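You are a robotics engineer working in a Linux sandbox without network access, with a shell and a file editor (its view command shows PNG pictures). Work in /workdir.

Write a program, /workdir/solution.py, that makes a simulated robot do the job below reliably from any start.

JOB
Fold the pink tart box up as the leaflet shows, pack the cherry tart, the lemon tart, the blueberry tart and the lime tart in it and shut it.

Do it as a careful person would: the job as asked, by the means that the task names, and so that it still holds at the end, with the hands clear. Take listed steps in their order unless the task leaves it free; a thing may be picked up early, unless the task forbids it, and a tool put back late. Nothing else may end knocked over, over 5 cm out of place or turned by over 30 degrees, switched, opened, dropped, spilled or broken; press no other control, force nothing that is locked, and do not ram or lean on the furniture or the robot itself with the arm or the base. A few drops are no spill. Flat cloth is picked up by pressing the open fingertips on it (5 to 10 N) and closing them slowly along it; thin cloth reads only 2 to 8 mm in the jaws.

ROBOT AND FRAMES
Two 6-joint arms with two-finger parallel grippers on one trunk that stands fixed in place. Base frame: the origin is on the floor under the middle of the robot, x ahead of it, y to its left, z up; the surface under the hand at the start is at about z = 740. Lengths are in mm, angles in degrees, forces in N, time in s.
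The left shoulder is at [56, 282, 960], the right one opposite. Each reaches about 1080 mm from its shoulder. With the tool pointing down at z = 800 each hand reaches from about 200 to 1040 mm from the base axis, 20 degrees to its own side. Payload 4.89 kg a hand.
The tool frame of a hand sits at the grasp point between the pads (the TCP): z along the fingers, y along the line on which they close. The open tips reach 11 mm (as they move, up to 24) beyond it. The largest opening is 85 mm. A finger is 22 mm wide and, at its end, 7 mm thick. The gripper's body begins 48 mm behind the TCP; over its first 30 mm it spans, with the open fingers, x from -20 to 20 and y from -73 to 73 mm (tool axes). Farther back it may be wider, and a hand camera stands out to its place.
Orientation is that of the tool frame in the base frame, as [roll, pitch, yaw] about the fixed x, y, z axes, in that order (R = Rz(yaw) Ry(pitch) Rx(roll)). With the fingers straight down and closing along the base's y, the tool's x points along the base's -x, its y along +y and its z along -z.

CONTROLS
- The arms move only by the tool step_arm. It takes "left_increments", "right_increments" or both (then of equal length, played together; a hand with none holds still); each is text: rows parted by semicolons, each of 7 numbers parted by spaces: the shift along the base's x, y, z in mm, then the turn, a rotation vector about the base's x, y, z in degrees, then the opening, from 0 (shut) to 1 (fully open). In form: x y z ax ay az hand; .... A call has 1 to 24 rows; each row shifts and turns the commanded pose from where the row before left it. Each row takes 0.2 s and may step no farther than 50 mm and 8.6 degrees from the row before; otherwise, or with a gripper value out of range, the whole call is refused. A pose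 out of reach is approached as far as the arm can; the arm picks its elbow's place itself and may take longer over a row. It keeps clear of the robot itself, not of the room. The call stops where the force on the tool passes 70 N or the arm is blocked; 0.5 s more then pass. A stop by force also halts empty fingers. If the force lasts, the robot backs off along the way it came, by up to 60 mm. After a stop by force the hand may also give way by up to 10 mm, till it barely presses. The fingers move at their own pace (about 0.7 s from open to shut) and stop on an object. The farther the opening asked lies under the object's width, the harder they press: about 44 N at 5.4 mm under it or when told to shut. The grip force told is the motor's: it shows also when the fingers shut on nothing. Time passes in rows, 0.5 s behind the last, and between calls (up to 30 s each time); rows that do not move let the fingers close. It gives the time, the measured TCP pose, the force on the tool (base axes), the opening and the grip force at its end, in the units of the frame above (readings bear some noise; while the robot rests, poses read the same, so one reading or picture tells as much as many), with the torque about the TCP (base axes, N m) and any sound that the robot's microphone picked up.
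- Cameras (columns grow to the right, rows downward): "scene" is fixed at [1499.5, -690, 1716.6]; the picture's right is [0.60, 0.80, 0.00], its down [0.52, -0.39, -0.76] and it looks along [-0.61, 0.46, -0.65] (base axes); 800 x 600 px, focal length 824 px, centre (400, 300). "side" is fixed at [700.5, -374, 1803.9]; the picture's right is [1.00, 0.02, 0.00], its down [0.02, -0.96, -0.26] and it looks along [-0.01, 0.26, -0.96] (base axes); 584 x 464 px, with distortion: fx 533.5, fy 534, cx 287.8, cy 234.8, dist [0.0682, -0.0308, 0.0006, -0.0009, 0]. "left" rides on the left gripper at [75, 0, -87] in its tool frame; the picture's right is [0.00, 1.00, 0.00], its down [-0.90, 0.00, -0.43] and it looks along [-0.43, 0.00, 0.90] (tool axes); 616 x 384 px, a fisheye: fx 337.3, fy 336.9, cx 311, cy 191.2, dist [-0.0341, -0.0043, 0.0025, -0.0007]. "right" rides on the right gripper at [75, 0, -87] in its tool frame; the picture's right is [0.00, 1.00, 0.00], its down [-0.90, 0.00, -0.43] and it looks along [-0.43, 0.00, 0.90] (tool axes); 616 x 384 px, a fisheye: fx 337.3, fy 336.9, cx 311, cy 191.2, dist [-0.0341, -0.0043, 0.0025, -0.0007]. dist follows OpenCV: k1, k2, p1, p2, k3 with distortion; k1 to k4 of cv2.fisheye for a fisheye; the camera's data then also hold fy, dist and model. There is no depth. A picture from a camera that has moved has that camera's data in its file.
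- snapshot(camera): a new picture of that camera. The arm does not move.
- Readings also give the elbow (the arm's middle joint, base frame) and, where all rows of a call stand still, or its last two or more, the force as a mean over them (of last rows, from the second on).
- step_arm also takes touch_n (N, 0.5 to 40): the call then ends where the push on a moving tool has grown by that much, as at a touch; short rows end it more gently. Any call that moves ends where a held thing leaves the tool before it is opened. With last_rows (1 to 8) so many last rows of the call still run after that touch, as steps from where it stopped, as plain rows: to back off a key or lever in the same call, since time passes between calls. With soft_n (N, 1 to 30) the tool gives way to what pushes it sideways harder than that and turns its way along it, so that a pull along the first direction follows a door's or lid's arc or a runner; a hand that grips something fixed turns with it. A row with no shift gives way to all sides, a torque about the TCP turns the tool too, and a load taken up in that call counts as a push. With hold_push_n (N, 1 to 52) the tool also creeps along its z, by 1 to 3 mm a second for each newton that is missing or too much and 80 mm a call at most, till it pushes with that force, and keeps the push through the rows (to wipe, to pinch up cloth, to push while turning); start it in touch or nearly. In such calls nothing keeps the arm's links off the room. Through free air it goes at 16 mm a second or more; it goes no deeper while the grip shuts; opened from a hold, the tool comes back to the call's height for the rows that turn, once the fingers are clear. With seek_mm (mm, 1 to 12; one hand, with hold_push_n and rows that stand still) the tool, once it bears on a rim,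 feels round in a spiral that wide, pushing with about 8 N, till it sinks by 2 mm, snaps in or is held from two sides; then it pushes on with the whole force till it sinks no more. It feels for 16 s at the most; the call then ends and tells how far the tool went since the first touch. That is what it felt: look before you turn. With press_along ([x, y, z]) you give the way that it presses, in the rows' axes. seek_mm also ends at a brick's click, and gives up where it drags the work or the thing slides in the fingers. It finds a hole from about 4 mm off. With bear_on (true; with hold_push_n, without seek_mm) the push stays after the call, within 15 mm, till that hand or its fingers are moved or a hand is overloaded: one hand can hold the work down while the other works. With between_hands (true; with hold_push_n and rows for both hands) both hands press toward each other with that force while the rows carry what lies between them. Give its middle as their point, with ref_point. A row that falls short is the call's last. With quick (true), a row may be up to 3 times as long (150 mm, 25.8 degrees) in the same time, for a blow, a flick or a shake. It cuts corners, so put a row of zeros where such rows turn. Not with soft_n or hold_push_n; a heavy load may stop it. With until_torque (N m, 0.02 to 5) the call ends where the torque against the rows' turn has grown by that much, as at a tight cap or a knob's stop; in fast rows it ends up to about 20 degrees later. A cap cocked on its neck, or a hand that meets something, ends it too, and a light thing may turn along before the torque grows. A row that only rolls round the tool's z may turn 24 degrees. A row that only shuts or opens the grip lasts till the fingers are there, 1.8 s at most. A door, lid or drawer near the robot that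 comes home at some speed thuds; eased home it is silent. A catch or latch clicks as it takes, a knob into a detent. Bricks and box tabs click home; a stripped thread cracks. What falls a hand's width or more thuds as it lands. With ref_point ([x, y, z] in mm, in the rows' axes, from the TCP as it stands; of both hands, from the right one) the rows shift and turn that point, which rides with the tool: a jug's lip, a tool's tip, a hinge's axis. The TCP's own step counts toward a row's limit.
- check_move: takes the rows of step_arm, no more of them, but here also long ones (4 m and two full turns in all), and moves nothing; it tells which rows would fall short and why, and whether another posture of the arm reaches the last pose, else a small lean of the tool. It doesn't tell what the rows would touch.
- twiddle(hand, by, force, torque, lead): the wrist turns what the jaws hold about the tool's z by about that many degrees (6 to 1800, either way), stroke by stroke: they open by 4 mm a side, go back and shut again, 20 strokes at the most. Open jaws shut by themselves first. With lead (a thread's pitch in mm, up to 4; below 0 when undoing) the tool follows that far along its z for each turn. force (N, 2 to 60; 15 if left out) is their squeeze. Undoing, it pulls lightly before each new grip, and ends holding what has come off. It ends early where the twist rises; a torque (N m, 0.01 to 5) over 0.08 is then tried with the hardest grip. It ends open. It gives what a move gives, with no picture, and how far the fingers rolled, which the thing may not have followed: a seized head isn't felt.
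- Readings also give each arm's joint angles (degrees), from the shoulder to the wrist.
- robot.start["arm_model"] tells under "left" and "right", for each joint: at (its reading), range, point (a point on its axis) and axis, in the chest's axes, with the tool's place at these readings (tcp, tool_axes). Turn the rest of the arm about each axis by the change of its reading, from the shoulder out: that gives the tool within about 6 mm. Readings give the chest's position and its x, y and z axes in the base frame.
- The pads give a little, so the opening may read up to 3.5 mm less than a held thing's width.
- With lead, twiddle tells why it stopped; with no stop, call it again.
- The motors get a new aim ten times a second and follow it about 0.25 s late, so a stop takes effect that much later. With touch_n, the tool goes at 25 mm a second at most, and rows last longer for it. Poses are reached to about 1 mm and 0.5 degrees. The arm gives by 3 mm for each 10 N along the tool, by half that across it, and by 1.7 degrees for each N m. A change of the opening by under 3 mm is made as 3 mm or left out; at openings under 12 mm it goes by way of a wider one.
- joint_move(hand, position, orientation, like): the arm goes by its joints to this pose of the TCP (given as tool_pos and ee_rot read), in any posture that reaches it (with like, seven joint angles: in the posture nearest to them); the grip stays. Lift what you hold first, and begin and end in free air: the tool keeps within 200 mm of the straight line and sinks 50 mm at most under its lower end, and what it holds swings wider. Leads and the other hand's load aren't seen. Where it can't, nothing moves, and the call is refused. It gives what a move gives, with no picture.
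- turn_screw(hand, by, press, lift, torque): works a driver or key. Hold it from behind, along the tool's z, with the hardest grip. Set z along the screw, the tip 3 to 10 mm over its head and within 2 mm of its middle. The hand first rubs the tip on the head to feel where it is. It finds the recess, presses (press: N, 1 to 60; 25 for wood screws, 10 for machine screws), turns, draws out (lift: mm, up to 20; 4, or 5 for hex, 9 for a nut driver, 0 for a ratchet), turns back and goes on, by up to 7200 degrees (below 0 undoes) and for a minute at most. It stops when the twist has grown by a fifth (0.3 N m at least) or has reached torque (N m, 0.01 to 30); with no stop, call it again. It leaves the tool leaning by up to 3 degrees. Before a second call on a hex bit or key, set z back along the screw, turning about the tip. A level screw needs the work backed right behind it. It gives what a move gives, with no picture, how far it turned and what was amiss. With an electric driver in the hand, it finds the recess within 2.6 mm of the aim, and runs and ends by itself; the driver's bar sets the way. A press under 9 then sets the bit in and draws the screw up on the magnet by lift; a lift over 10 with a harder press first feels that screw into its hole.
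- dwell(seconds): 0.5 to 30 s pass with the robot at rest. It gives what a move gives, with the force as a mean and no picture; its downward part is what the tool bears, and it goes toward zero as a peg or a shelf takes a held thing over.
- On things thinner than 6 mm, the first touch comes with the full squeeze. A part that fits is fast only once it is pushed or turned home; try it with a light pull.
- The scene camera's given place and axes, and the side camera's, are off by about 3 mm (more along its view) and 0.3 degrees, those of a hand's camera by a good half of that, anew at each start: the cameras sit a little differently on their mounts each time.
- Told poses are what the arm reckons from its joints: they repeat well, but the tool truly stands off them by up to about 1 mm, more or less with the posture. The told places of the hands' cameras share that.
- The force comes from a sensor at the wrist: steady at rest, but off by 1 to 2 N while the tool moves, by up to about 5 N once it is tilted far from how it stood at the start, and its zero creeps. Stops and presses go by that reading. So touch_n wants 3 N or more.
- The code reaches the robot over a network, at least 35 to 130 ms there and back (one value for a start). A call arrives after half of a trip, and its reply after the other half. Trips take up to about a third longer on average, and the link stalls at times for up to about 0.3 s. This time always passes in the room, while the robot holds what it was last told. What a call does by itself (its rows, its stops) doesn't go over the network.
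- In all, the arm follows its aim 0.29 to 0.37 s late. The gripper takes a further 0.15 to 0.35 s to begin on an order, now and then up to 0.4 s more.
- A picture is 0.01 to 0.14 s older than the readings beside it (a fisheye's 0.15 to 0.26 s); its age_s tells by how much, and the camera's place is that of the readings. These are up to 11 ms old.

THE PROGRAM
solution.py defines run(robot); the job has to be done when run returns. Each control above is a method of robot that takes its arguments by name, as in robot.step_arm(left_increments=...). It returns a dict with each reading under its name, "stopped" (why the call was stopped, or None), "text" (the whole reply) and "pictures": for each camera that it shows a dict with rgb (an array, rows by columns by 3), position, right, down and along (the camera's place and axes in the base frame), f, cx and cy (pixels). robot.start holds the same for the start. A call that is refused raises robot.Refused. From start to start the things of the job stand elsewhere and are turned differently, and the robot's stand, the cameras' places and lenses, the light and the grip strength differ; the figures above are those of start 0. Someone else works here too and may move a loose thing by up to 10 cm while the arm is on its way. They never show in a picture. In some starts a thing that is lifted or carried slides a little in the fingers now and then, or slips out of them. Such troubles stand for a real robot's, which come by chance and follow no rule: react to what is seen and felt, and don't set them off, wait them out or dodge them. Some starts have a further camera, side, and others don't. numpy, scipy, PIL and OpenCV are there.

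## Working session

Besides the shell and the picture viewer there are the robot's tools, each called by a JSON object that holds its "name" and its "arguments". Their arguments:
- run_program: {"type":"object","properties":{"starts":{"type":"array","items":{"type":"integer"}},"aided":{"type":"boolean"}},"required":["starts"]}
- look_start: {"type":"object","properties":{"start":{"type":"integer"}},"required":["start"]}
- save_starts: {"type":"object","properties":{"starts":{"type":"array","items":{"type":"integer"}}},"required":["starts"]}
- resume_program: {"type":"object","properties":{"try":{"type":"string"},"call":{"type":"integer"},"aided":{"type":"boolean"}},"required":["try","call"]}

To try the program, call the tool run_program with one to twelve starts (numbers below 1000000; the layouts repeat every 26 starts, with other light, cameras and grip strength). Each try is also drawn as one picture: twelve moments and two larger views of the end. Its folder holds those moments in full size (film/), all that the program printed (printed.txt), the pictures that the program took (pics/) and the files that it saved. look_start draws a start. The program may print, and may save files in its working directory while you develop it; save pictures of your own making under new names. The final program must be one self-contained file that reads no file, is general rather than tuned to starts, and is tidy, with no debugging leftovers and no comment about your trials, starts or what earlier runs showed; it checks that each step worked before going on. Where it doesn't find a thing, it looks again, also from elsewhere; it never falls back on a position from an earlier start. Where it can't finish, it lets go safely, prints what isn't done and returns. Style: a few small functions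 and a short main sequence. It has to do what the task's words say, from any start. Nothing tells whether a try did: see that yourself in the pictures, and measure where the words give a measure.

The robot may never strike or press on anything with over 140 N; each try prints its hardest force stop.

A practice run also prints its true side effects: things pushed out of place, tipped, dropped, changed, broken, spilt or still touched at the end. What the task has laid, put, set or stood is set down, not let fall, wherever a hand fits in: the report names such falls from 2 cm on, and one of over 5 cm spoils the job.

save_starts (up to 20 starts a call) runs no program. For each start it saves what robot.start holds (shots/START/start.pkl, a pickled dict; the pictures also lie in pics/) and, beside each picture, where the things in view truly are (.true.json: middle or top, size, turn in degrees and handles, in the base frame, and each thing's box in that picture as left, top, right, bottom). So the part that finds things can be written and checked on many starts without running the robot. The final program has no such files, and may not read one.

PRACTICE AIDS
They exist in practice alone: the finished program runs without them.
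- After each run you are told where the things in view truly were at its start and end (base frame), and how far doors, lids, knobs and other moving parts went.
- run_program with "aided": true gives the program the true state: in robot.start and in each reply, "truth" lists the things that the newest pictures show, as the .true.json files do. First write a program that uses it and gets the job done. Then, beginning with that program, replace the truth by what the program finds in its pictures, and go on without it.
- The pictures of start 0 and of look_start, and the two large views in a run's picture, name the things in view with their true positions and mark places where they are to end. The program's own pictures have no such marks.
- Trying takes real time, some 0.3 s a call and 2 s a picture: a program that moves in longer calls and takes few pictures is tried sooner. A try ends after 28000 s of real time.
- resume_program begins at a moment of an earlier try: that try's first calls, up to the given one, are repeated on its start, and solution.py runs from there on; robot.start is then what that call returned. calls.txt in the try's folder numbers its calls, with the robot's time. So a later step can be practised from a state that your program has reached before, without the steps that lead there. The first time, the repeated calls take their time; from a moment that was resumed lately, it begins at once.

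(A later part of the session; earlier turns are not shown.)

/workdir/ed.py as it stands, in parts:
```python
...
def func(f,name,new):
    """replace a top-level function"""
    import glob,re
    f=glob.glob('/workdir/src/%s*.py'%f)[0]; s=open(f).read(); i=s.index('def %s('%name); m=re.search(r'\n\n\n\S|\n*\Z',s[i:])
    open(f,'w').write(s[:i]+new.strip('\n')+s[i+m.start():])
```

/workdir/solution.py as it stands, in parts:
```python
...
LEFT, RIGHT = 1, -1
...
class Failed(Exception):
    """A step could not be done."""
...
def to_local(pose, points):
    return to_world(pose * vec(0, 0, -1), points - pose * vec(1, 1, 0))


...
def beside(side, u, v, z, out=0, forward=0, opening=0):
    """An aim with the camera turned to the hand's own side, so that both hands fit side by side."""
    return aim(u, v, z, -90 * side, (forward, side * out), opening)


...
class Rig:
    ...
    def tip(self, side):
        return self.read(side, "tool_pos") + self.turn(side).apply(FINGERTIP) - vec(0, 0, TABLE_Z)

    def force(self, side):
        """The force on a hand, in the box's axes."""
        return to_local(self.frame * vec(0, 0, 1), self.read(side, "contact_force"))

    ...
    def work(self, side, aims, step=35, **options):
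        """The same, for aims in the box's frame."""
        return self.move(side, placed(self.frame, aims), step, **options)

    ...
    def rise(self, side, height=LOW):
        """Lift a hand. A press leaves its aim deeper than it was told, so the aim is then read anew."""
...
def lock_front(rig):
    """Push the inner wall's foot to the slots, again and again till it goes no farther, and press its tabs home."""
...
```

```bash
cd /workdir && cat src/g_tarts.py src/h_fold.py src/i_main.py
```

```text
# ---------------------------------------------------------------- the tarts

def hover_over(rig, side, name):
    """Bring open jaws just over a tart, following it if it has been moved. Gives the grip for it."""
    heights = [LOW]
    while len(heights) < 9:
        rig.park(-side)
        tart, height = rig.tarts[name], heights[-1]
        grip = plan_grip(side, tart, rig.leaflet, rig.obstacles(name))
        goal = gripping(side, tart, grip)
        rig.travel(side, above(side, goal, goal[2] + height), 190 if height >= LOW else 0)
        seen = tarts_round(rig, side, tart)
        P('hover', name, grip, height, {n: (rig.tarts[n] - ttart(n))[:2].round(1) for n in seen if n + ' tart' in TR}, rig.tarts[name] - tart)
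        if name not in seen:
            if height > LOW:
                find_tarts(rig, look_round(rig), [name])
            heights.append(190 if height == LOW else LOW)
        elif norm(rig.tarts[name] - tart) > (15 if height >= LOW else 6):
            heights.append(LOW)
        elif OVER_TART in heights[-2:]:
            return grip
        else:
            heights.append(OVER_TART)
    raise Failed(f"the {name} tart was not found")


def squeeze(rig, side):
    """Close the jaws on a tart in gentle steps. As it gives, the robot may take it for lost and stop."""
    for _ in range(10):
        width = rig.read(side, "gripper_width")
        if width < TART_GRIP + 2.5:
            break
        with contextlib.suppress(Slipped):
            rig.set_jaws(side, np.clip(width - 4, TART_GRIP, 58))
        rig.wait()
        P('squeeze', rig.aims[side][6], rig.read(side, "gripper_width"), rig.read(side, "finger_force"))
    if rig.read(side, "finger_force") < 0.4:
        raise Failed("there is no tart in the jaws")


def carry(rig, side, name, grip, goal):
    """Pick a tart up and set it down with the hand at the goal."""
    start = gripping(side, rig.tarts[name], grip)
    route = plan_route(rig, side, name, start, goal)
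    route = np.array([start, *route, route[-1], goal + aim(0, 0, 10), goal, goal])
    route[:, 6] = TART_GRIP
    rig.move(side, [above(side, start, start[2] + OVER_TART)])
    if rig.move(side, [start], 6, touch_n=3) and rig.tip(side)[2] > start[2] + 4:
        raise Failed(f"a finger came down on something at the {name} tart")
    passed = 1
    while passed < len(route):
        squeeze(rig, side)
        try:
            rig.move(side, route[passed:], 22)
        except Slipped:
            pass
        except Failed:
            rig.move(side, route[norm(route[:, :3] - rig.tip(side)).argmin()::-1], 22)
            raise
        passed = len(route) - norm(route[::-1, :3] - rig.tip(side)).argmin()
        rig.tarts[name] = rig.tip(side) * vec(1, 1, 0)
        P('carried', passed, len(route), rig.tip(side), rig.read(side, "gripper_width"), rig.read(side, "finger_force"))
    rig.set_jaws(side, goal[6])
    rig.rise(side)


def move_leaflet(rig, goal):
    """Take the leaflet by its top edge, lift it over the tarts and stand it at the goal."""
    at = lambda pose, up, opening, lift=0: placed(pose, aim(*BOARD_UP * up + vec(0, 0, lift), 0, (0, 30), opening))
    locate_leaflet(rig)
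    if apart(rig.leaflet, goal) > 25:
        rig.travel(LEFT, at(rig.leaflet, BOARD_LENGTH + 40, 70))
        rig.move(LEFT, [at(rig.leaflet, BOARD_LENGTH - 35, opening) for opening in (70, 70, 50, 35, 20, 10, *[0] * 6)], 20)
        rig.move(LEFT, [at(pose, BOARD_LENGTH - 35, 0, lift) for pose, lift in
                        [(rig.leaflet, 36)] * 3 + [(goal, 36)] * 2 + [(goal, CARD)] * 2], 15)
        rig.move(LEFT, [at(goal, BOARD_LENGTH + up, 70) for up in [-35] * 5 + [60]], 20)
        rig.leaflet = goal
        locate_leaflet(rig)
        if apart(rig.leaflet, goal) > 25:
            raise Failed("the leaflet is not where it should be")
    rig.leaflet = goal


def draw_in(rig, name, spot):
    grip = hover_over(rig, LEFT, name)
    carry(rig, LEFT, name, grip, gripping(LEFT, spot, grip))


def hand_over(rig, name):
    """The left hand brings a tart into the right's reach. The leaflet makes way for it, and is put back."""
    spot, stand = plan_handover(rig, name)
    gap = outside(rig.leaflet, to_world(rig.box, box_edges({})[:, 0]), *LEAFLET_BASE).min()
    home = to_world(rig.leaflet, [0, max(20 - gap, 0), rig.leaflet[2]])  # beside the blank, never on it
    if attempt(rig, move_leaflet, stand):
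        attempt(rig, draw_in, name, spot)
    attempt(rig, move_leaflet, home)


def put_aside(rig, name, sweep):
    try:
        plan_grip(RIGHT, rig.tarts[name], rig.leaflet, rig.obstacles(name))
    except Failed:
        hand_over(rig, name)
    grip = hover_over(rig, RIGHT, name)
    carry(rig, RIGHT, name, grip, gripping(RIGHT, plan_spot(rig, name, grip, sweep), grip))
    if name not in tarts_round(rig, RIGHT, rig.tarts[name]):
        find_tarts(rig, look_round(rig), [name])


def stage_tarts(rig):
    """Move the tarts out of the way of the blank and the hands. Once the blank is in place, fetch the far ones."""
    stops = [rig.box] + rig.stops
    sweep = np.concatenate([[rig.box]] + [slide(*leg) for leg in zip(stops, stops[1:])])
    for name in sorted(3 * list(rig.tarts), key=lambda n: distance(RIGHT, rig.tarts[n])):
        if off_the_way(sweep, rig.tarts[name]) < 0 or not rig.stops and distance(RIGHT, rig.tarts[name]) > NEAR:
            put_aside(rig, name, sweep)


# ---------------------------------------------------------------- folding

FINGER = 11  # half a finger's width


def bear_on(rig, side, pose, force=45):
    rig.approach(side, pose)
    rig.holder = side
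    rig.work(side, [pose - aim(creep, 0, 0) for creep in (0, 0, 0, 1, 2, 3, 3, 3, 3)],
             hold_push_n=force, bear_on=True, press_along=[0, 0, -1])


def spread(side, u, v=40):
    """Wide open fingertips just over the card."""
    return beside(side, u, v * side, -1, 10, opening=85)


def ready_box(rig):
    """Find the box. If it or the leaflet has been moved, bring it to where both hands get at it."""
    seen = fit_leaflet(rig, locate_box(rig))
    if seen is not None and apart(seen, rig.leaflet) > 40:
        locate_leaflet(rig)
        rig.work_pose = plan_work_pose(rig.table, rig.leaflet)
    if rig.stops:
        stage_tarts(rig)
    elif apart(rig.box, rig.work_pose) > 25:
        rig.stops = [rig.work_pose]
        attempt(rig, haul)
        rig.stops = []


def hold(rig, side, pose):
    """Hold the box down with one hand, while the other stands by."""
    ready_box(rig)
    pose = plan_hold(rig, side, pose)
    standby = above(-side, placed(rig.frame, beside(-side, pose[0], -140 * side, 0)), LOW + 40)
    for hand in (RIGHT, LEFT):
        if hand == side:
            bear_on(rig, hand, pose)
        else:
            rig.travel(hand, standby)
    check_unmoved(rig, -side)
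    rig.move(-side, [standby - aim(0, 0, 40)])


def feel_edge(rig, side, at, length):
    """Set shut fingers on the table by a panel's free edge, and correct the box's place if that edge is felt.
    at(r, z) is the aim with the fingers' side r from the crease. Gives the height at which they catch the edge."""
    out, seen = (at(1, 0) - at(0, 0))[:3], rig.box
    rig.approach(side, at(length + 10, 7), 0)
    idle = rig.force(side)
    overhang = -to_local(rig.table, placed(rig.frame, at(length - FINGER, 0))[:3])[:2].min()
    floor = rig.tip(side)[2] + 0.2 if rig.work(side, [at(length + 10, -8)], 1.5, touch_n=3) else -2 * (overhang > 8)
    rig.take_measured_aim(side)
    if floor > 2.3:
        raise Failed("the fingers came down on the card")
    for _ in range(3):
        rig.work(side, [at(length + gap, floor + 0.3) for gap in (10, 3)] + [at(length - 4, floor)] * 3, 4)
        gap = (to_local(rig.frame, rig.tip(side)) - at(length - 0.5, 0)[:3]) @ out
        rig.box = to_world(rig.frame, gap * out + vec(0, 0, rig.box[2]))
        P('edge', round(gap, 1), 'floor', round(floor, 1), 'over', round(overhang))
        if (rig.force(side) - idle) @ out > 3:
            return floor
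    rig.box = seen
    return floor


def pry(rig, side, at, length, floor, bite, angle):
    """Slide along the table against a panel's edge, and draw that up by friction."""
    radius, angles = length - bite, [*np.linspace(0, angle, 2 + angle // 5), angle, angle]
    rig.work(side, [at(r, floor - 1) for r in (length + 5, length + 4, length, radius, radius)]
             + [at(radius * cos(a), floor + radius * sin(a)) for a in angles], 8)


def crease(rig, side, name, angle, yaw):
    """Bend a flat panel to an angle. It springs back to about half of that."""
    _, hinge, out, corners = PANELS[name]
    length = ((corners - vec(*hinge)) @ out).max()
    at = lambda r, z: aim(*hinge + vec(*out) * (r + FINGER), z, yaw)
    floor = feel_edge(rig, side, at, length)
    z = max(floor, -0.5) + CARD / 2
    for bite in (7.5, 9, 10.5):
        pry(rig, side, at, length, floor, bite, 42)
        held = rig.force(side)
        rig.work(side, [at(length + gap, z + up) for gap, up in ((9, 26), (9, 7), (9, 0), (5, 0), (2, 0))], 8)
        idle = rig.force(side)
        if (held - idle)[:2] @ out > 5:
            break
        P('!! pry slipped', name, bite)
    rig.work(side, [at((length - 1) * cos(a) + 1.5 * sin(a), z + (length - 1) * (sin(a) - sin(14)))
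                    for a in np.linspace(14, 90, 12)])
    if (rig.force(side) - idle)[:2] @ out < 1:
        raise Failed(f"the fingers slid off the {name}")
    r = 0.77 * length
    over = [at(r * cos(a) + 1.5 * sin(a), z + r * sin(a) - 1.5 * cos(a)) for a in np.arange(angle, 90, -11)]
    rig.work(side, over[::-1] + over[:1] * 2)
    rig.work(side, [pose + aim(0, 0, 1.5) for pose in over[::2]] + [at(30, r), at(38, 60), at(38, LOW)], 12)


def fold_side(rig, side):
    name = f"{HAND[side if rig.frame[2] == rig.box[2] else -side]} side"
    if name not in rig.folds:
        hold(rig, -side, spread(-side, 0))
        crease(rig, side, f"{HAND[side]} side", 152, -90 * side)
        confirm(rig, {name: 74})


def haul(rig):
    """Take the blank by its raised side and slide it to where it is folded."""
    wall = LEFT if "left side" in rig.folds else RIGHT
    locate_box(rig)
    stage_tarts(rig)
    while rig.stops:
        paths = placed(slide(rig.box, rig.stops[0]), [[aim(0, wall * SIDE_V, 22, yaw)] for yaw in (0, 180)])
        path = best(paths, [arm_room(RIGHT, paths, rig.leaflet).min(1)], 100, 0, "to slide the blank")
        rig.travel(RIGHT, path[0] + aim(*to_world(rig.box * vec(0, 0, 1), [0, 6 * wall, 0]), opening=45))
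        rig.set_jaws(RIGHT, 0)
        rig.wait()
        if rig.read(RIGHT, "gripper_width") < 1:
            raise Failed("the side wall is not in the jaws")
        rig.move(RIGHT, path, 12)
        rig.set_jaws(RIGHT, 45)
        rig.box = rig.stops[0]
        locate_box(rig)
        if apart(rig.box, rig.stops[0]) > 15:
            raise Failed("the blank has slid astray")
        rig.stops.pop(0)


def bend_ear(rig, side, end, first, last, wall):
    """Sweep the front (end -1) or back ear of a side wall inward, from one angle to another."""
    up, inward, lengthwise = vec(0, side * cos(wall), sin(wall)), vec(0, -side * sin(wall), cos(wall)), vec(end, 0, 0)

    def at(angle, height=26):
        along, behind = cos(angle) * lengthwise + sin(angle) * inward, sin(angle) * lengthwise - cos(angle) * inward
        finger = CARD / 2 + FINGER * abs(cos(angle)) + 7 * abs(sin(angle))
        return beside(side, *vec(end * EAR_U, side * SIDE_V, CARD / 2) + height * up + 38 * along + finger * behind, 5)

    rig.approach(side, at(first))
    rig.work(side, [at(a) for a in np.linspace(first, last, 18)])
    rig.work(side, [at(a) for a in np.linspace(last, 60, 6)] + [at(60, LOW)])


def stand_up(rig, side):
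    """Lever a side wall upright by pressing on its back ear. Its front ear then springs against the front wall."""
    at = lambda v, z: aim(95, v * side, z, -158, (8, 7 - 7 * side))
    rig.approach(LEFT, at(62, 68))
    rig.work(LEFT, [at(61, 59), at(53, 54)] + [at(45, 47.5)] * 4, 3)
    rig.work(LEFT, [at(52, 66)], 4)
    rig.rise(LEFT)


def fold_ears(rig, side):
    hold(rig, -side, spread(-side, 0))
    for end in (1, -1):
        bend_ear(rig, side, end, -35, 158, 85)
    rig.approach(side, beside(side, 0, 125 * side, 40))  # the ears have drawn the wall outward
    rig.work(side, [beside(side, 0, v * side, 40) for v in (92, 92, 92, 92, 110)], 8)
    confirm(rig, {f"{HAND[side]} {end} ear": 76 for end in ("front", "back")}, -side)


def raise_front(rig):
    """Pry the inner wall's edge up, get under it and push the front wall upright."""
    length = 55.5
    at = lambda r, z: aim(FRONT_U - WALL - r - FINGER, 0, z)
    rig.approach(RIGHT, aim(-150, -50, 30))
    floor = feel_edge(rig, RIGHT, at, length)
    for bite, angle in ((5, 10), (3.5, 78)):
        pry(rig, RIGHT, at, length, floor, bite, angle)
        rig.work(RIGHT, [at(length * cos(a) + 6, floor + length * sin(a)) for a in np.linspace(angle, 0, 4)[:-1]]
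                 + [at(length + 7, floor + z) for z in (3, 0.3)], 8)
    idle = rig.force(RIGHT)
    way = lambda angle: vec(-cos(angle), 0, sin(angle))
    under = lambda point, lean: beside(RIGHT, *point + 5.5 * way(-lean), 0, -lean)
    card = lambda wall, bend, r: vec(FRONT_U, 0, CARD / 2) + WALL * way(wall) + r * way(wall + bend) + 2 * way(wall + bend - 90)
    rig.work(RIGHT, [at(length + 10, 8), under(vec(-200, 0, 20), 0), under(vec(-178, 0, 10), 30)], 12)
    rig.work(RIGHT, [under(card(0, bend, 55) - 27 * way(60), 30) for bend in (40, 50, 60)], 6)
    rig.work(RIGHT, [under(card(wall, 60, 28), 30 - wall / 3) for wall in np.linspace(10, 91, 9)], 8)
    rig.work(RIGHT, [beside(RIGHT, -72, 0, 61, 0, -8)] * 3, 4)
    if (rig.force(RIGHT) - idle)[2] < 2.5:
        raise Failed("the front wall is not under the fingers")


def roll_front(rig):
    """Roll the inner wall over the ears and down to the floor."""
    roll = [(-69, 57, 0), (-66, 52, 0), (-64, 47, 0), (-63, 42, 0), (-62, 36, 3), (-62, 31, 6), (-63, 27, 9),
            (-63, 22, 12), (-61, 15, 15), (-59, 8, 18)]
    for part in (roll[:4], roll[4:]):
        rig.work(RIGHT, [beside(RIGHT, u, 0, z, lean / 2, lean) for u, z, lean in part for _ in range(2)], 4)
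        if rig.force(RIGHT)[2] > 28:
            raise Failed("an ear props the inner wall up")


def lock_front(rig):
    """Push the inner wall's foot to the slots, again and again till it goes no farther, and press its tabs home."""
    at = lambda u: beside(RIGHT, u, 0, 9, 9, 18)
    rig.clicks, last, foot = 0, 0, -58
    while foot < last - 3 and foot > -95:
        rig.work(RIGHT, [at(foot + 1)] * 3, 4)
        for u in foot - np.arange(10, 40, 3):
            rig.work(RIGHT, [at(u)] * 2, 4)
            if rig.force(RIGHT)[0] > 32:
                break
        last, foot = foot, to_local(rig.box, rig.tip(RIGHT))[0]
    rig.work(RIGHT, [beside(RIGHT, foot + 16, 0, 18, 6, 12), beside(RIGHT, foot + 13, 0, 75, 10),
                     beside(RIGHT, foot - 14, 0, 70)], 15)
    rig.work(RIGHT, [beside(RIGHT, foot - 14, 0, 40)] * 3, 3)
    rig.rise(RIGHT)
    if rig.clicks < 2:
        raise Failed("the tabs did not click")


def fold_front(rig):
    backing = beside(LEFT, 66, -3, 12, 19, 13)
    hold(rig, LEFT, backing)
    raise_front(rig)
    for side in (LEFT, RIGHT):
        stand_up(rig, side)
    bear_on(rig, LEFT, backing, 50)
    roll_front(rig)
    lock_front(rig)
    rig.folds.update({f"{hand} {part}": 90 for hand in HAND.values() for part in ("side", "front ear")})
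    rig.folds.update({"front": 90, "inner wall": 180})


def fold_wing(rig, side):
    """Crease a wing, and the back ear once more, hard enough that both stay square."""
    hold(rig, -side, spread(-side, 210))
    crease(rig, side, f"{HAND[side]} wing", 188, -90 * side)
    bend_ear(rig, side, 1, 50, 176, 89)
    rig.folds[f"{HAND[side]} back ear"] = 90
    confirm(rig, {f"{HAND[side]} wing": 92})


def fold_flap(rig):
    """Crease the flap only lightly: its spring holds the lid shut."""
    hold(rig, LEFT, spread(LEFT, 190, 25))
    crease(rig, RIGHT, "flap", 97, 180)
    rig.approach(RIGHT, beside(RIGHT, 250, -140, LOW))
    confirm(rig, {"flap": 50})


def on_lid(back, lid, along, off, v=0):
    """The point that lies along the lid from its crease and off its inner face, for these two angles."""
    slope = back + lid
    return vec(BACK_U + WALL * cos(back) + along * cos(slope) - off * sin(slope), v,
               CARD / 2 + WALL * sin(back) + along * sin(slope) + off * cos(slope))


def raise_back(rig):
    """Crease the back wall by lifting the lid by a wing."""
    at = lambda angle, off=16, opening=0: aim(*on_lid(angle, 0, 85, off, -76), 0, (25 - angle, 0), opening)
    hold(rig, LEFT, beside(LEFT, -20, 25, 12, 10))
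    rig.approach(RIGHT, at(0, opening=30))
    rig.work(RIGHT, [at(0)] * 6 + [at(a) for a in range(5, 91, 5)])
    rig.work(RIGHT, [at(a) for a in range(90, 49, -8)] + [at(50, opening=30)] * 5 + [at(50, 80, 30)])
    confirm(rig, {"back": 28})


def pack(rig, name, u, v):
    ready_box(rig)
    grip = hover_over(rig, RIGHT, name)
    place = to_world(rig.box, [u, v, CARD])
    goals = tart_aims(place, rig.box[2] + bearing(vec(u, v)) + vec(0, 180), grip[1]) - aim(0, 0, 0, opening=10)
    carry(rig, RIGHT, name, grip, goals[abs(wrap(goals[:, 5] - swing(RIGHT, goals))).argmin()])
    (view,), near = locate_box(rig), vec(u, v, CARD) + grid(*[range(-10, 11, 2)] * 2, [0])
    P('packed', name, likeness(view, to_world(rig.box, near)).max())
    if likeness(view, to_world(rig.box, near)).max() < -1:
        raise Failed(f"the {name} tart is not in its place")
    rig.packed.append(rig.tarts.pop(name))


def shut(rig):
    """Sweep the lid over with the right hand, while the left backs the box and then tucks the flap in."""
    behind = lambda angle, gap=0: aim(*on_lid(angle, 0, LID, 0) + vec(FINGER + 1.5 + gap, 0, -26))
    before = lambda u, z, lean: aim(u - FINGER * cos(lean), 0, z, 0, (-lean, max(lean - 20, 0)))
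    standby = aim(-110, 110, LOW)

    def on_top(angle, along, up=0):
        k = np.clip((angle - 35) / 30, 0, 1)
        return aim(*on_lid(90, angle, along, -CARD / 2) + vec(8 - 5 * k, 0, up - 2 * k), 90 * k, (0, -10 * k))

    if "lid" not in rig.folds:
        ready_box(rig)
    rig.approach(RIGHT, behind(12, 35), 190)
    rig.work(RIGHT, [behind(12, 10)])
    rig.approach(LEFT, standby)
    if "lid" not in rig.folds:
        check_unmoved(rig, LEFT)
    rig.work(LEFT, [before(-100, 80, 30), before(-100, 35, 30), before(-95, 35, 30), before(-91, 35, 30)], 20)
    rig.work(RIGHT, [behind(a) for a in range(14, 90, 5)])
    rig.work(RIGHT, [on_top(a, np.interp(a, (30, 45, 65), (136, 100, 45))) for a in range(4, 70, 5)])
    rig.work(LEFT, [before(-125, 40, 30), before(-125, 60, 8)])
    rig.work(LEFT, [before(-73, 60, 8)] * 3, 4)
    rig.work(RIGHT, [on_top(76, 45)] * 3, 2)
    rig.work(LEFT, [before(-73, 57, 25)] * 2, 2)
    rig.work(RIGHT, [on_top(88, 45)] * 3, 2)
    rig.work(LEFT, [before(-110, 64, 25), standby], 20)
    rig.work(RIGHT, [on_top(88, 45, 25), on_top(88, 140, 20)])
    rig.work(RIGHT, [on_top(90, 140, -10)], 3, touch_n=5)
    rig.folds.update(back=90, lid=90, flap=90)
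    check_shut(rig)


# ---------------------------------------------------------------- the job

PLACES = {"cherry": (-31, -33), "lemon": (35, -33), "blueberry": (35, 33), "lime": (-31, 33)}
STEPS = [(survey,), (stage_tarts,), (fold_side, RIGHT), (haul,), (true_up,), (stage_tarts,),
         (fold_side, RIGHT), (fold_side, LEFT), (fold_ears, LEFT), (fold_ears, RIGHT), (fold_front,),
         (fold_wing, RIGHT), (fold_wing, LEFT), (fold_flap,), (raise_back,),
         *[(pack, name, *place) for name, place in PLACES.items()], (shut,)]


def let_go(rig, side):
    opening = rig.aims[side][6]
    if side != rig.holder and rig.read(side, "gripper_width") > 1 and opening < 60:
        rig.set_jaws(side, max(opening + 14, 40))
    rig.rise(side)


def attempt(rig, step, *arguments):
    """Do a step, beginning it anew when it fails. Tells whether it is done."""
    for _ in range(4):
        try:
            step(rig, *arguments)
            return True
        except (Failed, rig.robot.Refused) as why:
            print(f"{step.__name__}: {why}")
            for retreat, side in ((let_go, -(rig.holder or RIGHT)), (let_go, rig.holder or RIGHT), (Rig.park, LEFT)):
                with contextlib.suppress(Failed, rig.robot.Refused):
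                    retreat(rig, side)
    return False


def run(robot):
    rig, steps = Rig(robot), list(STEPS)
    while steps and attempt(rig, *steps[0]):
        steps.pop(0)
    attempt(rig, Rig.park, LEFT, RIGHT)
    if steps:
        print("Not done:", ", ".join(step.__name__ for step, *_ in steps))
```

```bash
cd /workdir && ls runs | tail -12 && cat harness.py && cat B && ./L 80 | cut -c1-200
```

```text
064_start30
064_start31
064_start46
064_start48
064_start49
065_start48
066_start48
067_start48
068_start48
069_start48
070_start48
071_start48

# ======== dev harness
import pickle as _pk, sys as _sys, traceback as _tb
_LOG=open('log.txt','w'); TR={}; FRESH=set(); PICS=[]; _seen=set(); VERB=[1]
def _s(x):
    if isinstance(x,dict): return ' '.join(k[:3]+':'+_s(v) for k,v in x.items())
    if isinstance(x,(tuple,list)) or isinstance(x,np.ndarray) and x.ndim: return '('+' '.join(map(_s,x))+')'
    return '%.4g'%round(float(x),2) if isinstance(x,(float,np.floating,np.ndarray)) else str(x)
def P(*a,**k): print(*map(_s,a),**k,file=_LOG,flush=True)
_f=lambda v,k=0:' '.join('%.*f'%(k,x) for x in v)
_ab=lambda n:''.join(x[0] for x in n.split())
def tbox(): b=TR['box']; return vec(*b['centre'][:2],b['yaw']+90)
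def ttart(n): return vec(*TR[n+' tart']['centre'][:2],0)
class Spy:
    n=0; rig=None
    def __init__(s,robot): s.r=robot; s.start=robot.start; s.Refused=robot.Refused; s.upd(s.start)
    def upd(s,r):
        FRESH.clear()
        for t in r.get('truth',[]):
            n=t['name'].replace('pink tart box','').strip() or 'box'; TR[n]=t; FRESH.add(n)
    def __getattr__(s,name):
        def call(**k):
            r=getattr(s.r,name)(**k); Spy.n+=1; s.upd(r)
            st=[f for f in _tb.extract_stack()[:-1] if f.name not in('move','work','<listcomp>','<lambda>')]
            if name=='snapshot': PICS.append((Spy.n,k['camera'],st[-2].name,r['pictures'][k['camera']],dict(TR)))
            if name=='step_arm':
                rig=_sys._getframe(1).f_locals['self']; rig.reading=r; side=_sys._getframe(1).f_locals['side']; Spy.rig=rig
                ex=[l[:160] for l in r['text'].split('\n') if not l.startswith(('t:','left_','right_','chest','left joints','right joints','stops so','hardest')) and ('as was asked' not in l) and 'touch_n' not in k]
                if r.get('heard'): ex.append(r['heard'])
                if ex and st[-1].name!='set_jaws' or VERB[0] and st[-1].name not in('rise','travel','set_jaws','carry'):
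                    fr=rig.box if rig.box is not None and _sys._getframe(2).f_code.co_name=='work' else WORLD
                    o=[Spy.n,st[-1].name,f"{HAND[side][0]}[{_f(to_local(fr,rig.tip(side)),1)}] w{rig.read(side,'gripper_width'):.0f}/{rig.read(side,'finger_force'):.1f} F[{_f(to_local(fr*vec(0,0,1),rig.read(side,'contact_force')))}]"]
                    if 'box' in TR and fr is not WORLD:
                        o+=['|',_f([*to_local(fr,tbox())[:2],wrap(tbox()[2]-fr[2])]),'t%d'%TR['box']['tilt'] if TR['box']['tilt']>2 else '']
                        for n,t in sorted(TR.items()):
                            if 'now' in t and n in FRESH and abs(t['now']-_last.get(n,0))>2.5: o.append(f"{_ab(n)}={t['now']:.0f}"); _last[n]=t['now']
                    P(*o,*ex)
            return r
        return call
_last={}; STATE={}; RESUME=None; UNTIL=None; QUIET=()
_attempt=attempt; _print=print
def print(*a,**k):
    _print(*a,**k)
    if not k: P('!!',Spy.n,*a)
def attempt(rig,step,*a):
    global RESUME
    if _sys._getframe(1).f_code.co_name!='run': return _attempt(rig,step,*a)
    if RESUME: Spy.n,k0,st=_pk.loads(RESUME); rig.__dict__.update(st); RESUME=None; attempt.k0=k0
    k=attempt.k=getattr(attempt,'k',-1)+1
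    if k<getattr(attempt,'k0',0): return True
    STATE[k]=_pk.dumps((Spy.n,k,{x:y for x,y in rig.__dict__.items() if x not in('robot','reading')}),2); n0=Spy.n
    if UNTIL is not None and k>=UNTIL: return True
    VERB[0]=step.__name__ in QUIET.split() if isinstance(QUIET,str) else step.__name__ not in QUIET
    ok=_attempt(rig,step,*a)
    if Spy.n>n0: P('==',k,step.__name__,*a[:1],'from',n0,'t=%d'%rig.reading['t'],*[f"{_ab(n)}={t['now']:.0f}" for n,t in sorted(TR.items()) if 'now' in t and abs(t['now']-_rest.get(n,0))>1.5])
    _rest.update({n:t['now'] for n,t in TR.items() if 'now' in t})
    return ok
_rest={}
def run(robot,_main=run):
    try: (globals().get('dev') or _main)(Spy(robot))
    except Exception: P(_tb.format_exc()[-900:])
    finally: _pk.dump(PICS,open('pics.pkl','wb')); _pk.dump(STATE,open('state.pkl','wb')); P('calls',Spy.n)
#!/bin/bash
cd /workdir; cat src/*.py harness.py $1 > solution.py; python3 -m py_compile solution.py
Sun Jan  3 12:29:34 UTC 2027
/workdir/runs/071_start48
236 bear_on l[66.3 -3.1 6.1] w0/16.5 F[-5 3 45] | 1 -1 0  lbe=78 lfe=76 ls=75 rbe=76 rfe=76 rs=75
239 hold r[539.0 -327.0 99.7] w0/20.8 F[0 0 0]
242 feel_edge r[-212.1 -0.9 0.1] w0/20.9 F[-0 0 0] | 1 -1 0 
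243 feel_edge r[-203.3 0.9 0.2] w0/16.0 F[-10 1 1] | 1 -1 0 
244 pry r[-202.7 0.5 7.8] w0/16.0 F[-12 -0 0] | 2 -1 0 
245 raise_front r[-211.5 0.6 0.5] w0/20.8 F[-0 0 0] | 2 -1 0 
246 pry r[-161.4 1.0 50.8] w0/16.3 F[-3 -0 1] | 2 -1 0  fw=9 iw=15 wt=54
247 raise_front r[-211.7 0.8 0.4] w0/21.1 F[-1 0 0] | 2 -1 0  fw=-0 iw=3 wt=25
248 raise_front r[-184.0 0.1 6.6] w0/20.3 F[0 -1 -1] | 3 -1 0 
249 raise_front r[-159.5 0.4 21.4] w0/20.9 F[-2 -1 -1] | 3 -1 0  fw=8 iw=10 wt=44
250 raise_front r[-68.8 -0.0 68.6] w0/20.8 F[-2 1 4] | 3 -1 0  fw=92 lfe=106 rfe=106 rs=73
251 raise_front r[-72.6 0.4 63.5] w0/20.6 F[-0 0 6] | 3 -1 0 
254 stand_up l[95.4 44.7 50.7] w0/16.0 F[1 -2 6] | 3 -1 0  lfe=100 ls=90 wt=49
255 stand_up l[95.3 52.6 66.5] w0/18.9 F[-0 -1 -0] | 5 -1 0  lfe=95
258 stand_up l[95.7 -44.3 49.9] w0/18.9 F[-1 0 3] | 5 -1 0  lfe=90 rfe=90 rs=91
259 stand_up l[94.7 -51.6 66.9] w0/18.9 F[-0 0 -0] | 5 -1 0 
262 bear_on l[65.8 -3.5 6.2] w0/16.5 F[-8 1 50] | 5 -1 0  rs=88
263 roll_front r[-63.6 1.0 49.1] w0/20.5 F[-3 0 19] | 5 -1 0  iw=17 wt=95
264 roll_front r[-54.4 0.7 13.9] w0/20.5 F[10 1 15] | 5 -1 0  fw=89 iw=63
265 lock_front r[-54.0 0.7 13.0] w0/20.5 F[7 -0 11] | 5 -1 0 
266 lock_front r[-55.1 0.6 13.2] w0/20.5 F[32 2 4] | 5 -1 0 
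267 lock_front r[-59.9 1.0 14.1] w0/20.3 F[28 1 6] | 3 -1 0  iw=84 wt=82
268 lock_front r[-62.1 0.7 14.2] w0/20.4 F[30 0 7] | 3 -1 0  iw=94 wt=76
269 lock_front r[-65.9 0.7 14.4] w0/20.5 F[28 1 7] | 3 -1 0  iw=106 wt=70
270 lock_front r[-68.0 0.8 13.9] w0/20.8 F[31 -2 6] | 3 -1 0 
271 lock_front r[-68.3 0.8 13.8] w0/20.4 F[37 0 4] | 2 -1 0  wt=73
272 lock_front r[-68.2 0.4 8.7] w0/20.8 F[1 -0 0] | 2 -1 0  iw=99 wt=81 heard: click, click click, click
273 lock_front r[-68.5 0.6 8.8] w0/20.1 F[29 -1 -7] | 2 -1 0 
274 lock_front r[-69.5 1.5 8.9] w0/20.5 F[35 1 -9] | 0 -1 -1 
275 lock_front r[-84.7 0.4 69.6] w0/20.5 F[0 0 0] | 1 -0 0 
276 lock_front r[-82.8 0.9 52.9] w0/16.3 F[-1 -4 34] | 1 -0 0  iw=89 wt=91
== 10 fold_front from 228 t=608 fw=89 iw=88 lbe=76 lfe=90 ls=90 rbe=75 rfe=90 rs=90 wt=91
calls 277
```

```bash
cd /workdir && cat ed.py && python3 - <<'E'
from ed import *
func('h','lock_front','''def lock_front(rig):
    """Push the inner wall's foot to the slots, again and again till it goes no farther, and press its tabs home."""
    at = lambda u: beside(RIGHT, u, 0, 9, 9, 18)
    rig.clicks, foot = 0, -58
    for limit in (33, 35, 38, 41):
        rig.work(RIGHT, [at(foot + 1)] * 3, 4)
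        for u in foot - np.arange(10, 40, 3):
            rig.work(RIGHT, [at(u)] * 2, 4)
            if rig.force(RIGHT)[0] > limit:
                break
        last, foot = foot, to_local(rig.box, rig.tip(RIGHT))[0]
        if last - 3 < foot < -62 or foot < -95:
            break
    rig.work(RIGHT, [beside(RIGHT, foot + 16, 0, 18, 6, 12), beside(RIGHT, foot + 13, 0, 75, 10),
                     beside(RIGHT, foot - 14, 0, 70)], 15)
    rig.work(RIGHT, [beside(RIGHT, foot - 14, 0, 40)] * 3, 3)
    rig.rise(RIGHT)
    if rig.clicks < 2:
        raise Failed("the tabs did not click")
''')
E
Q="'all'" ./R - 0; grep -n "def lock_front" -A22 solution.py | head -30
```

```text
def sub(f,a,b):
    import glob
    f=glob.glob('/workdir/src/%s*.py'%f)[0]; s=open(f).read(); assert a in s,(f,a); open(f,'w').write(s.replace(a,b))
def func(f,name,new):
    """replace a top-level function"""
    import glob,re
    f=glob.glob('/workdir/src/%s*.py'%f)[0]; s=open(f).read(); i=s.index('def %s('%name); m=re.search(r'\n\n\n\S|\n*\Z',s[i:])
    open(f,'w').write(s[:i]+new.strip('\n')+s[i+m.start():])
1099:def lock_front(rig):
1100-    """Push the inner wall's foot to the slots, again and again till it goes no farther, and press its tabs home."""
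1101-    at = lambda u: beside(RIGHT, u, 0, 9, 9, 18)
1102-    rig.clicks, foot = 0, -58
1103-    for limit in (33, 35, 38, 41):
1104-        rig.work(RIGHT, [at(foot + 1)] * 3, 4)
1105-        for u in foot - np.arange(10, 40, 3):
1106-            rig.work(RIGHT, [at(u)] * 2, 4)
1107-            if rig.force(RIGHT)[0] > limit:
1108-                break
1109-        last, foot = foot, to_local(rig.box, rig.tip(RIGHT))[0]
1110-        if last - 3 < foot < -62 or foot < -95:
1111-            break
1112-    rig.work(RIGHT, [beside(RIGHT, foot + 16, 0, 18, 6, 12), beside(RIGHT, foot + 13, 0, 75, 10),
1113-                     beside(RIGHT, foot - 14, 0, 70)], 15)
1114-    rig.work(RIGHT, [beside(RIGHT, foot - 14, 0, 40)] * 3, 3)
1115-    rig.rise(RIGHT)
1116-    if rig.clicks < 2:
1117-        raise Failed("the tabs did not click")
1118-
1119-
1120-def fold_front(rig):
1121-    backing = beside(LEFT, 66, -3, 12, 19, 13)
```

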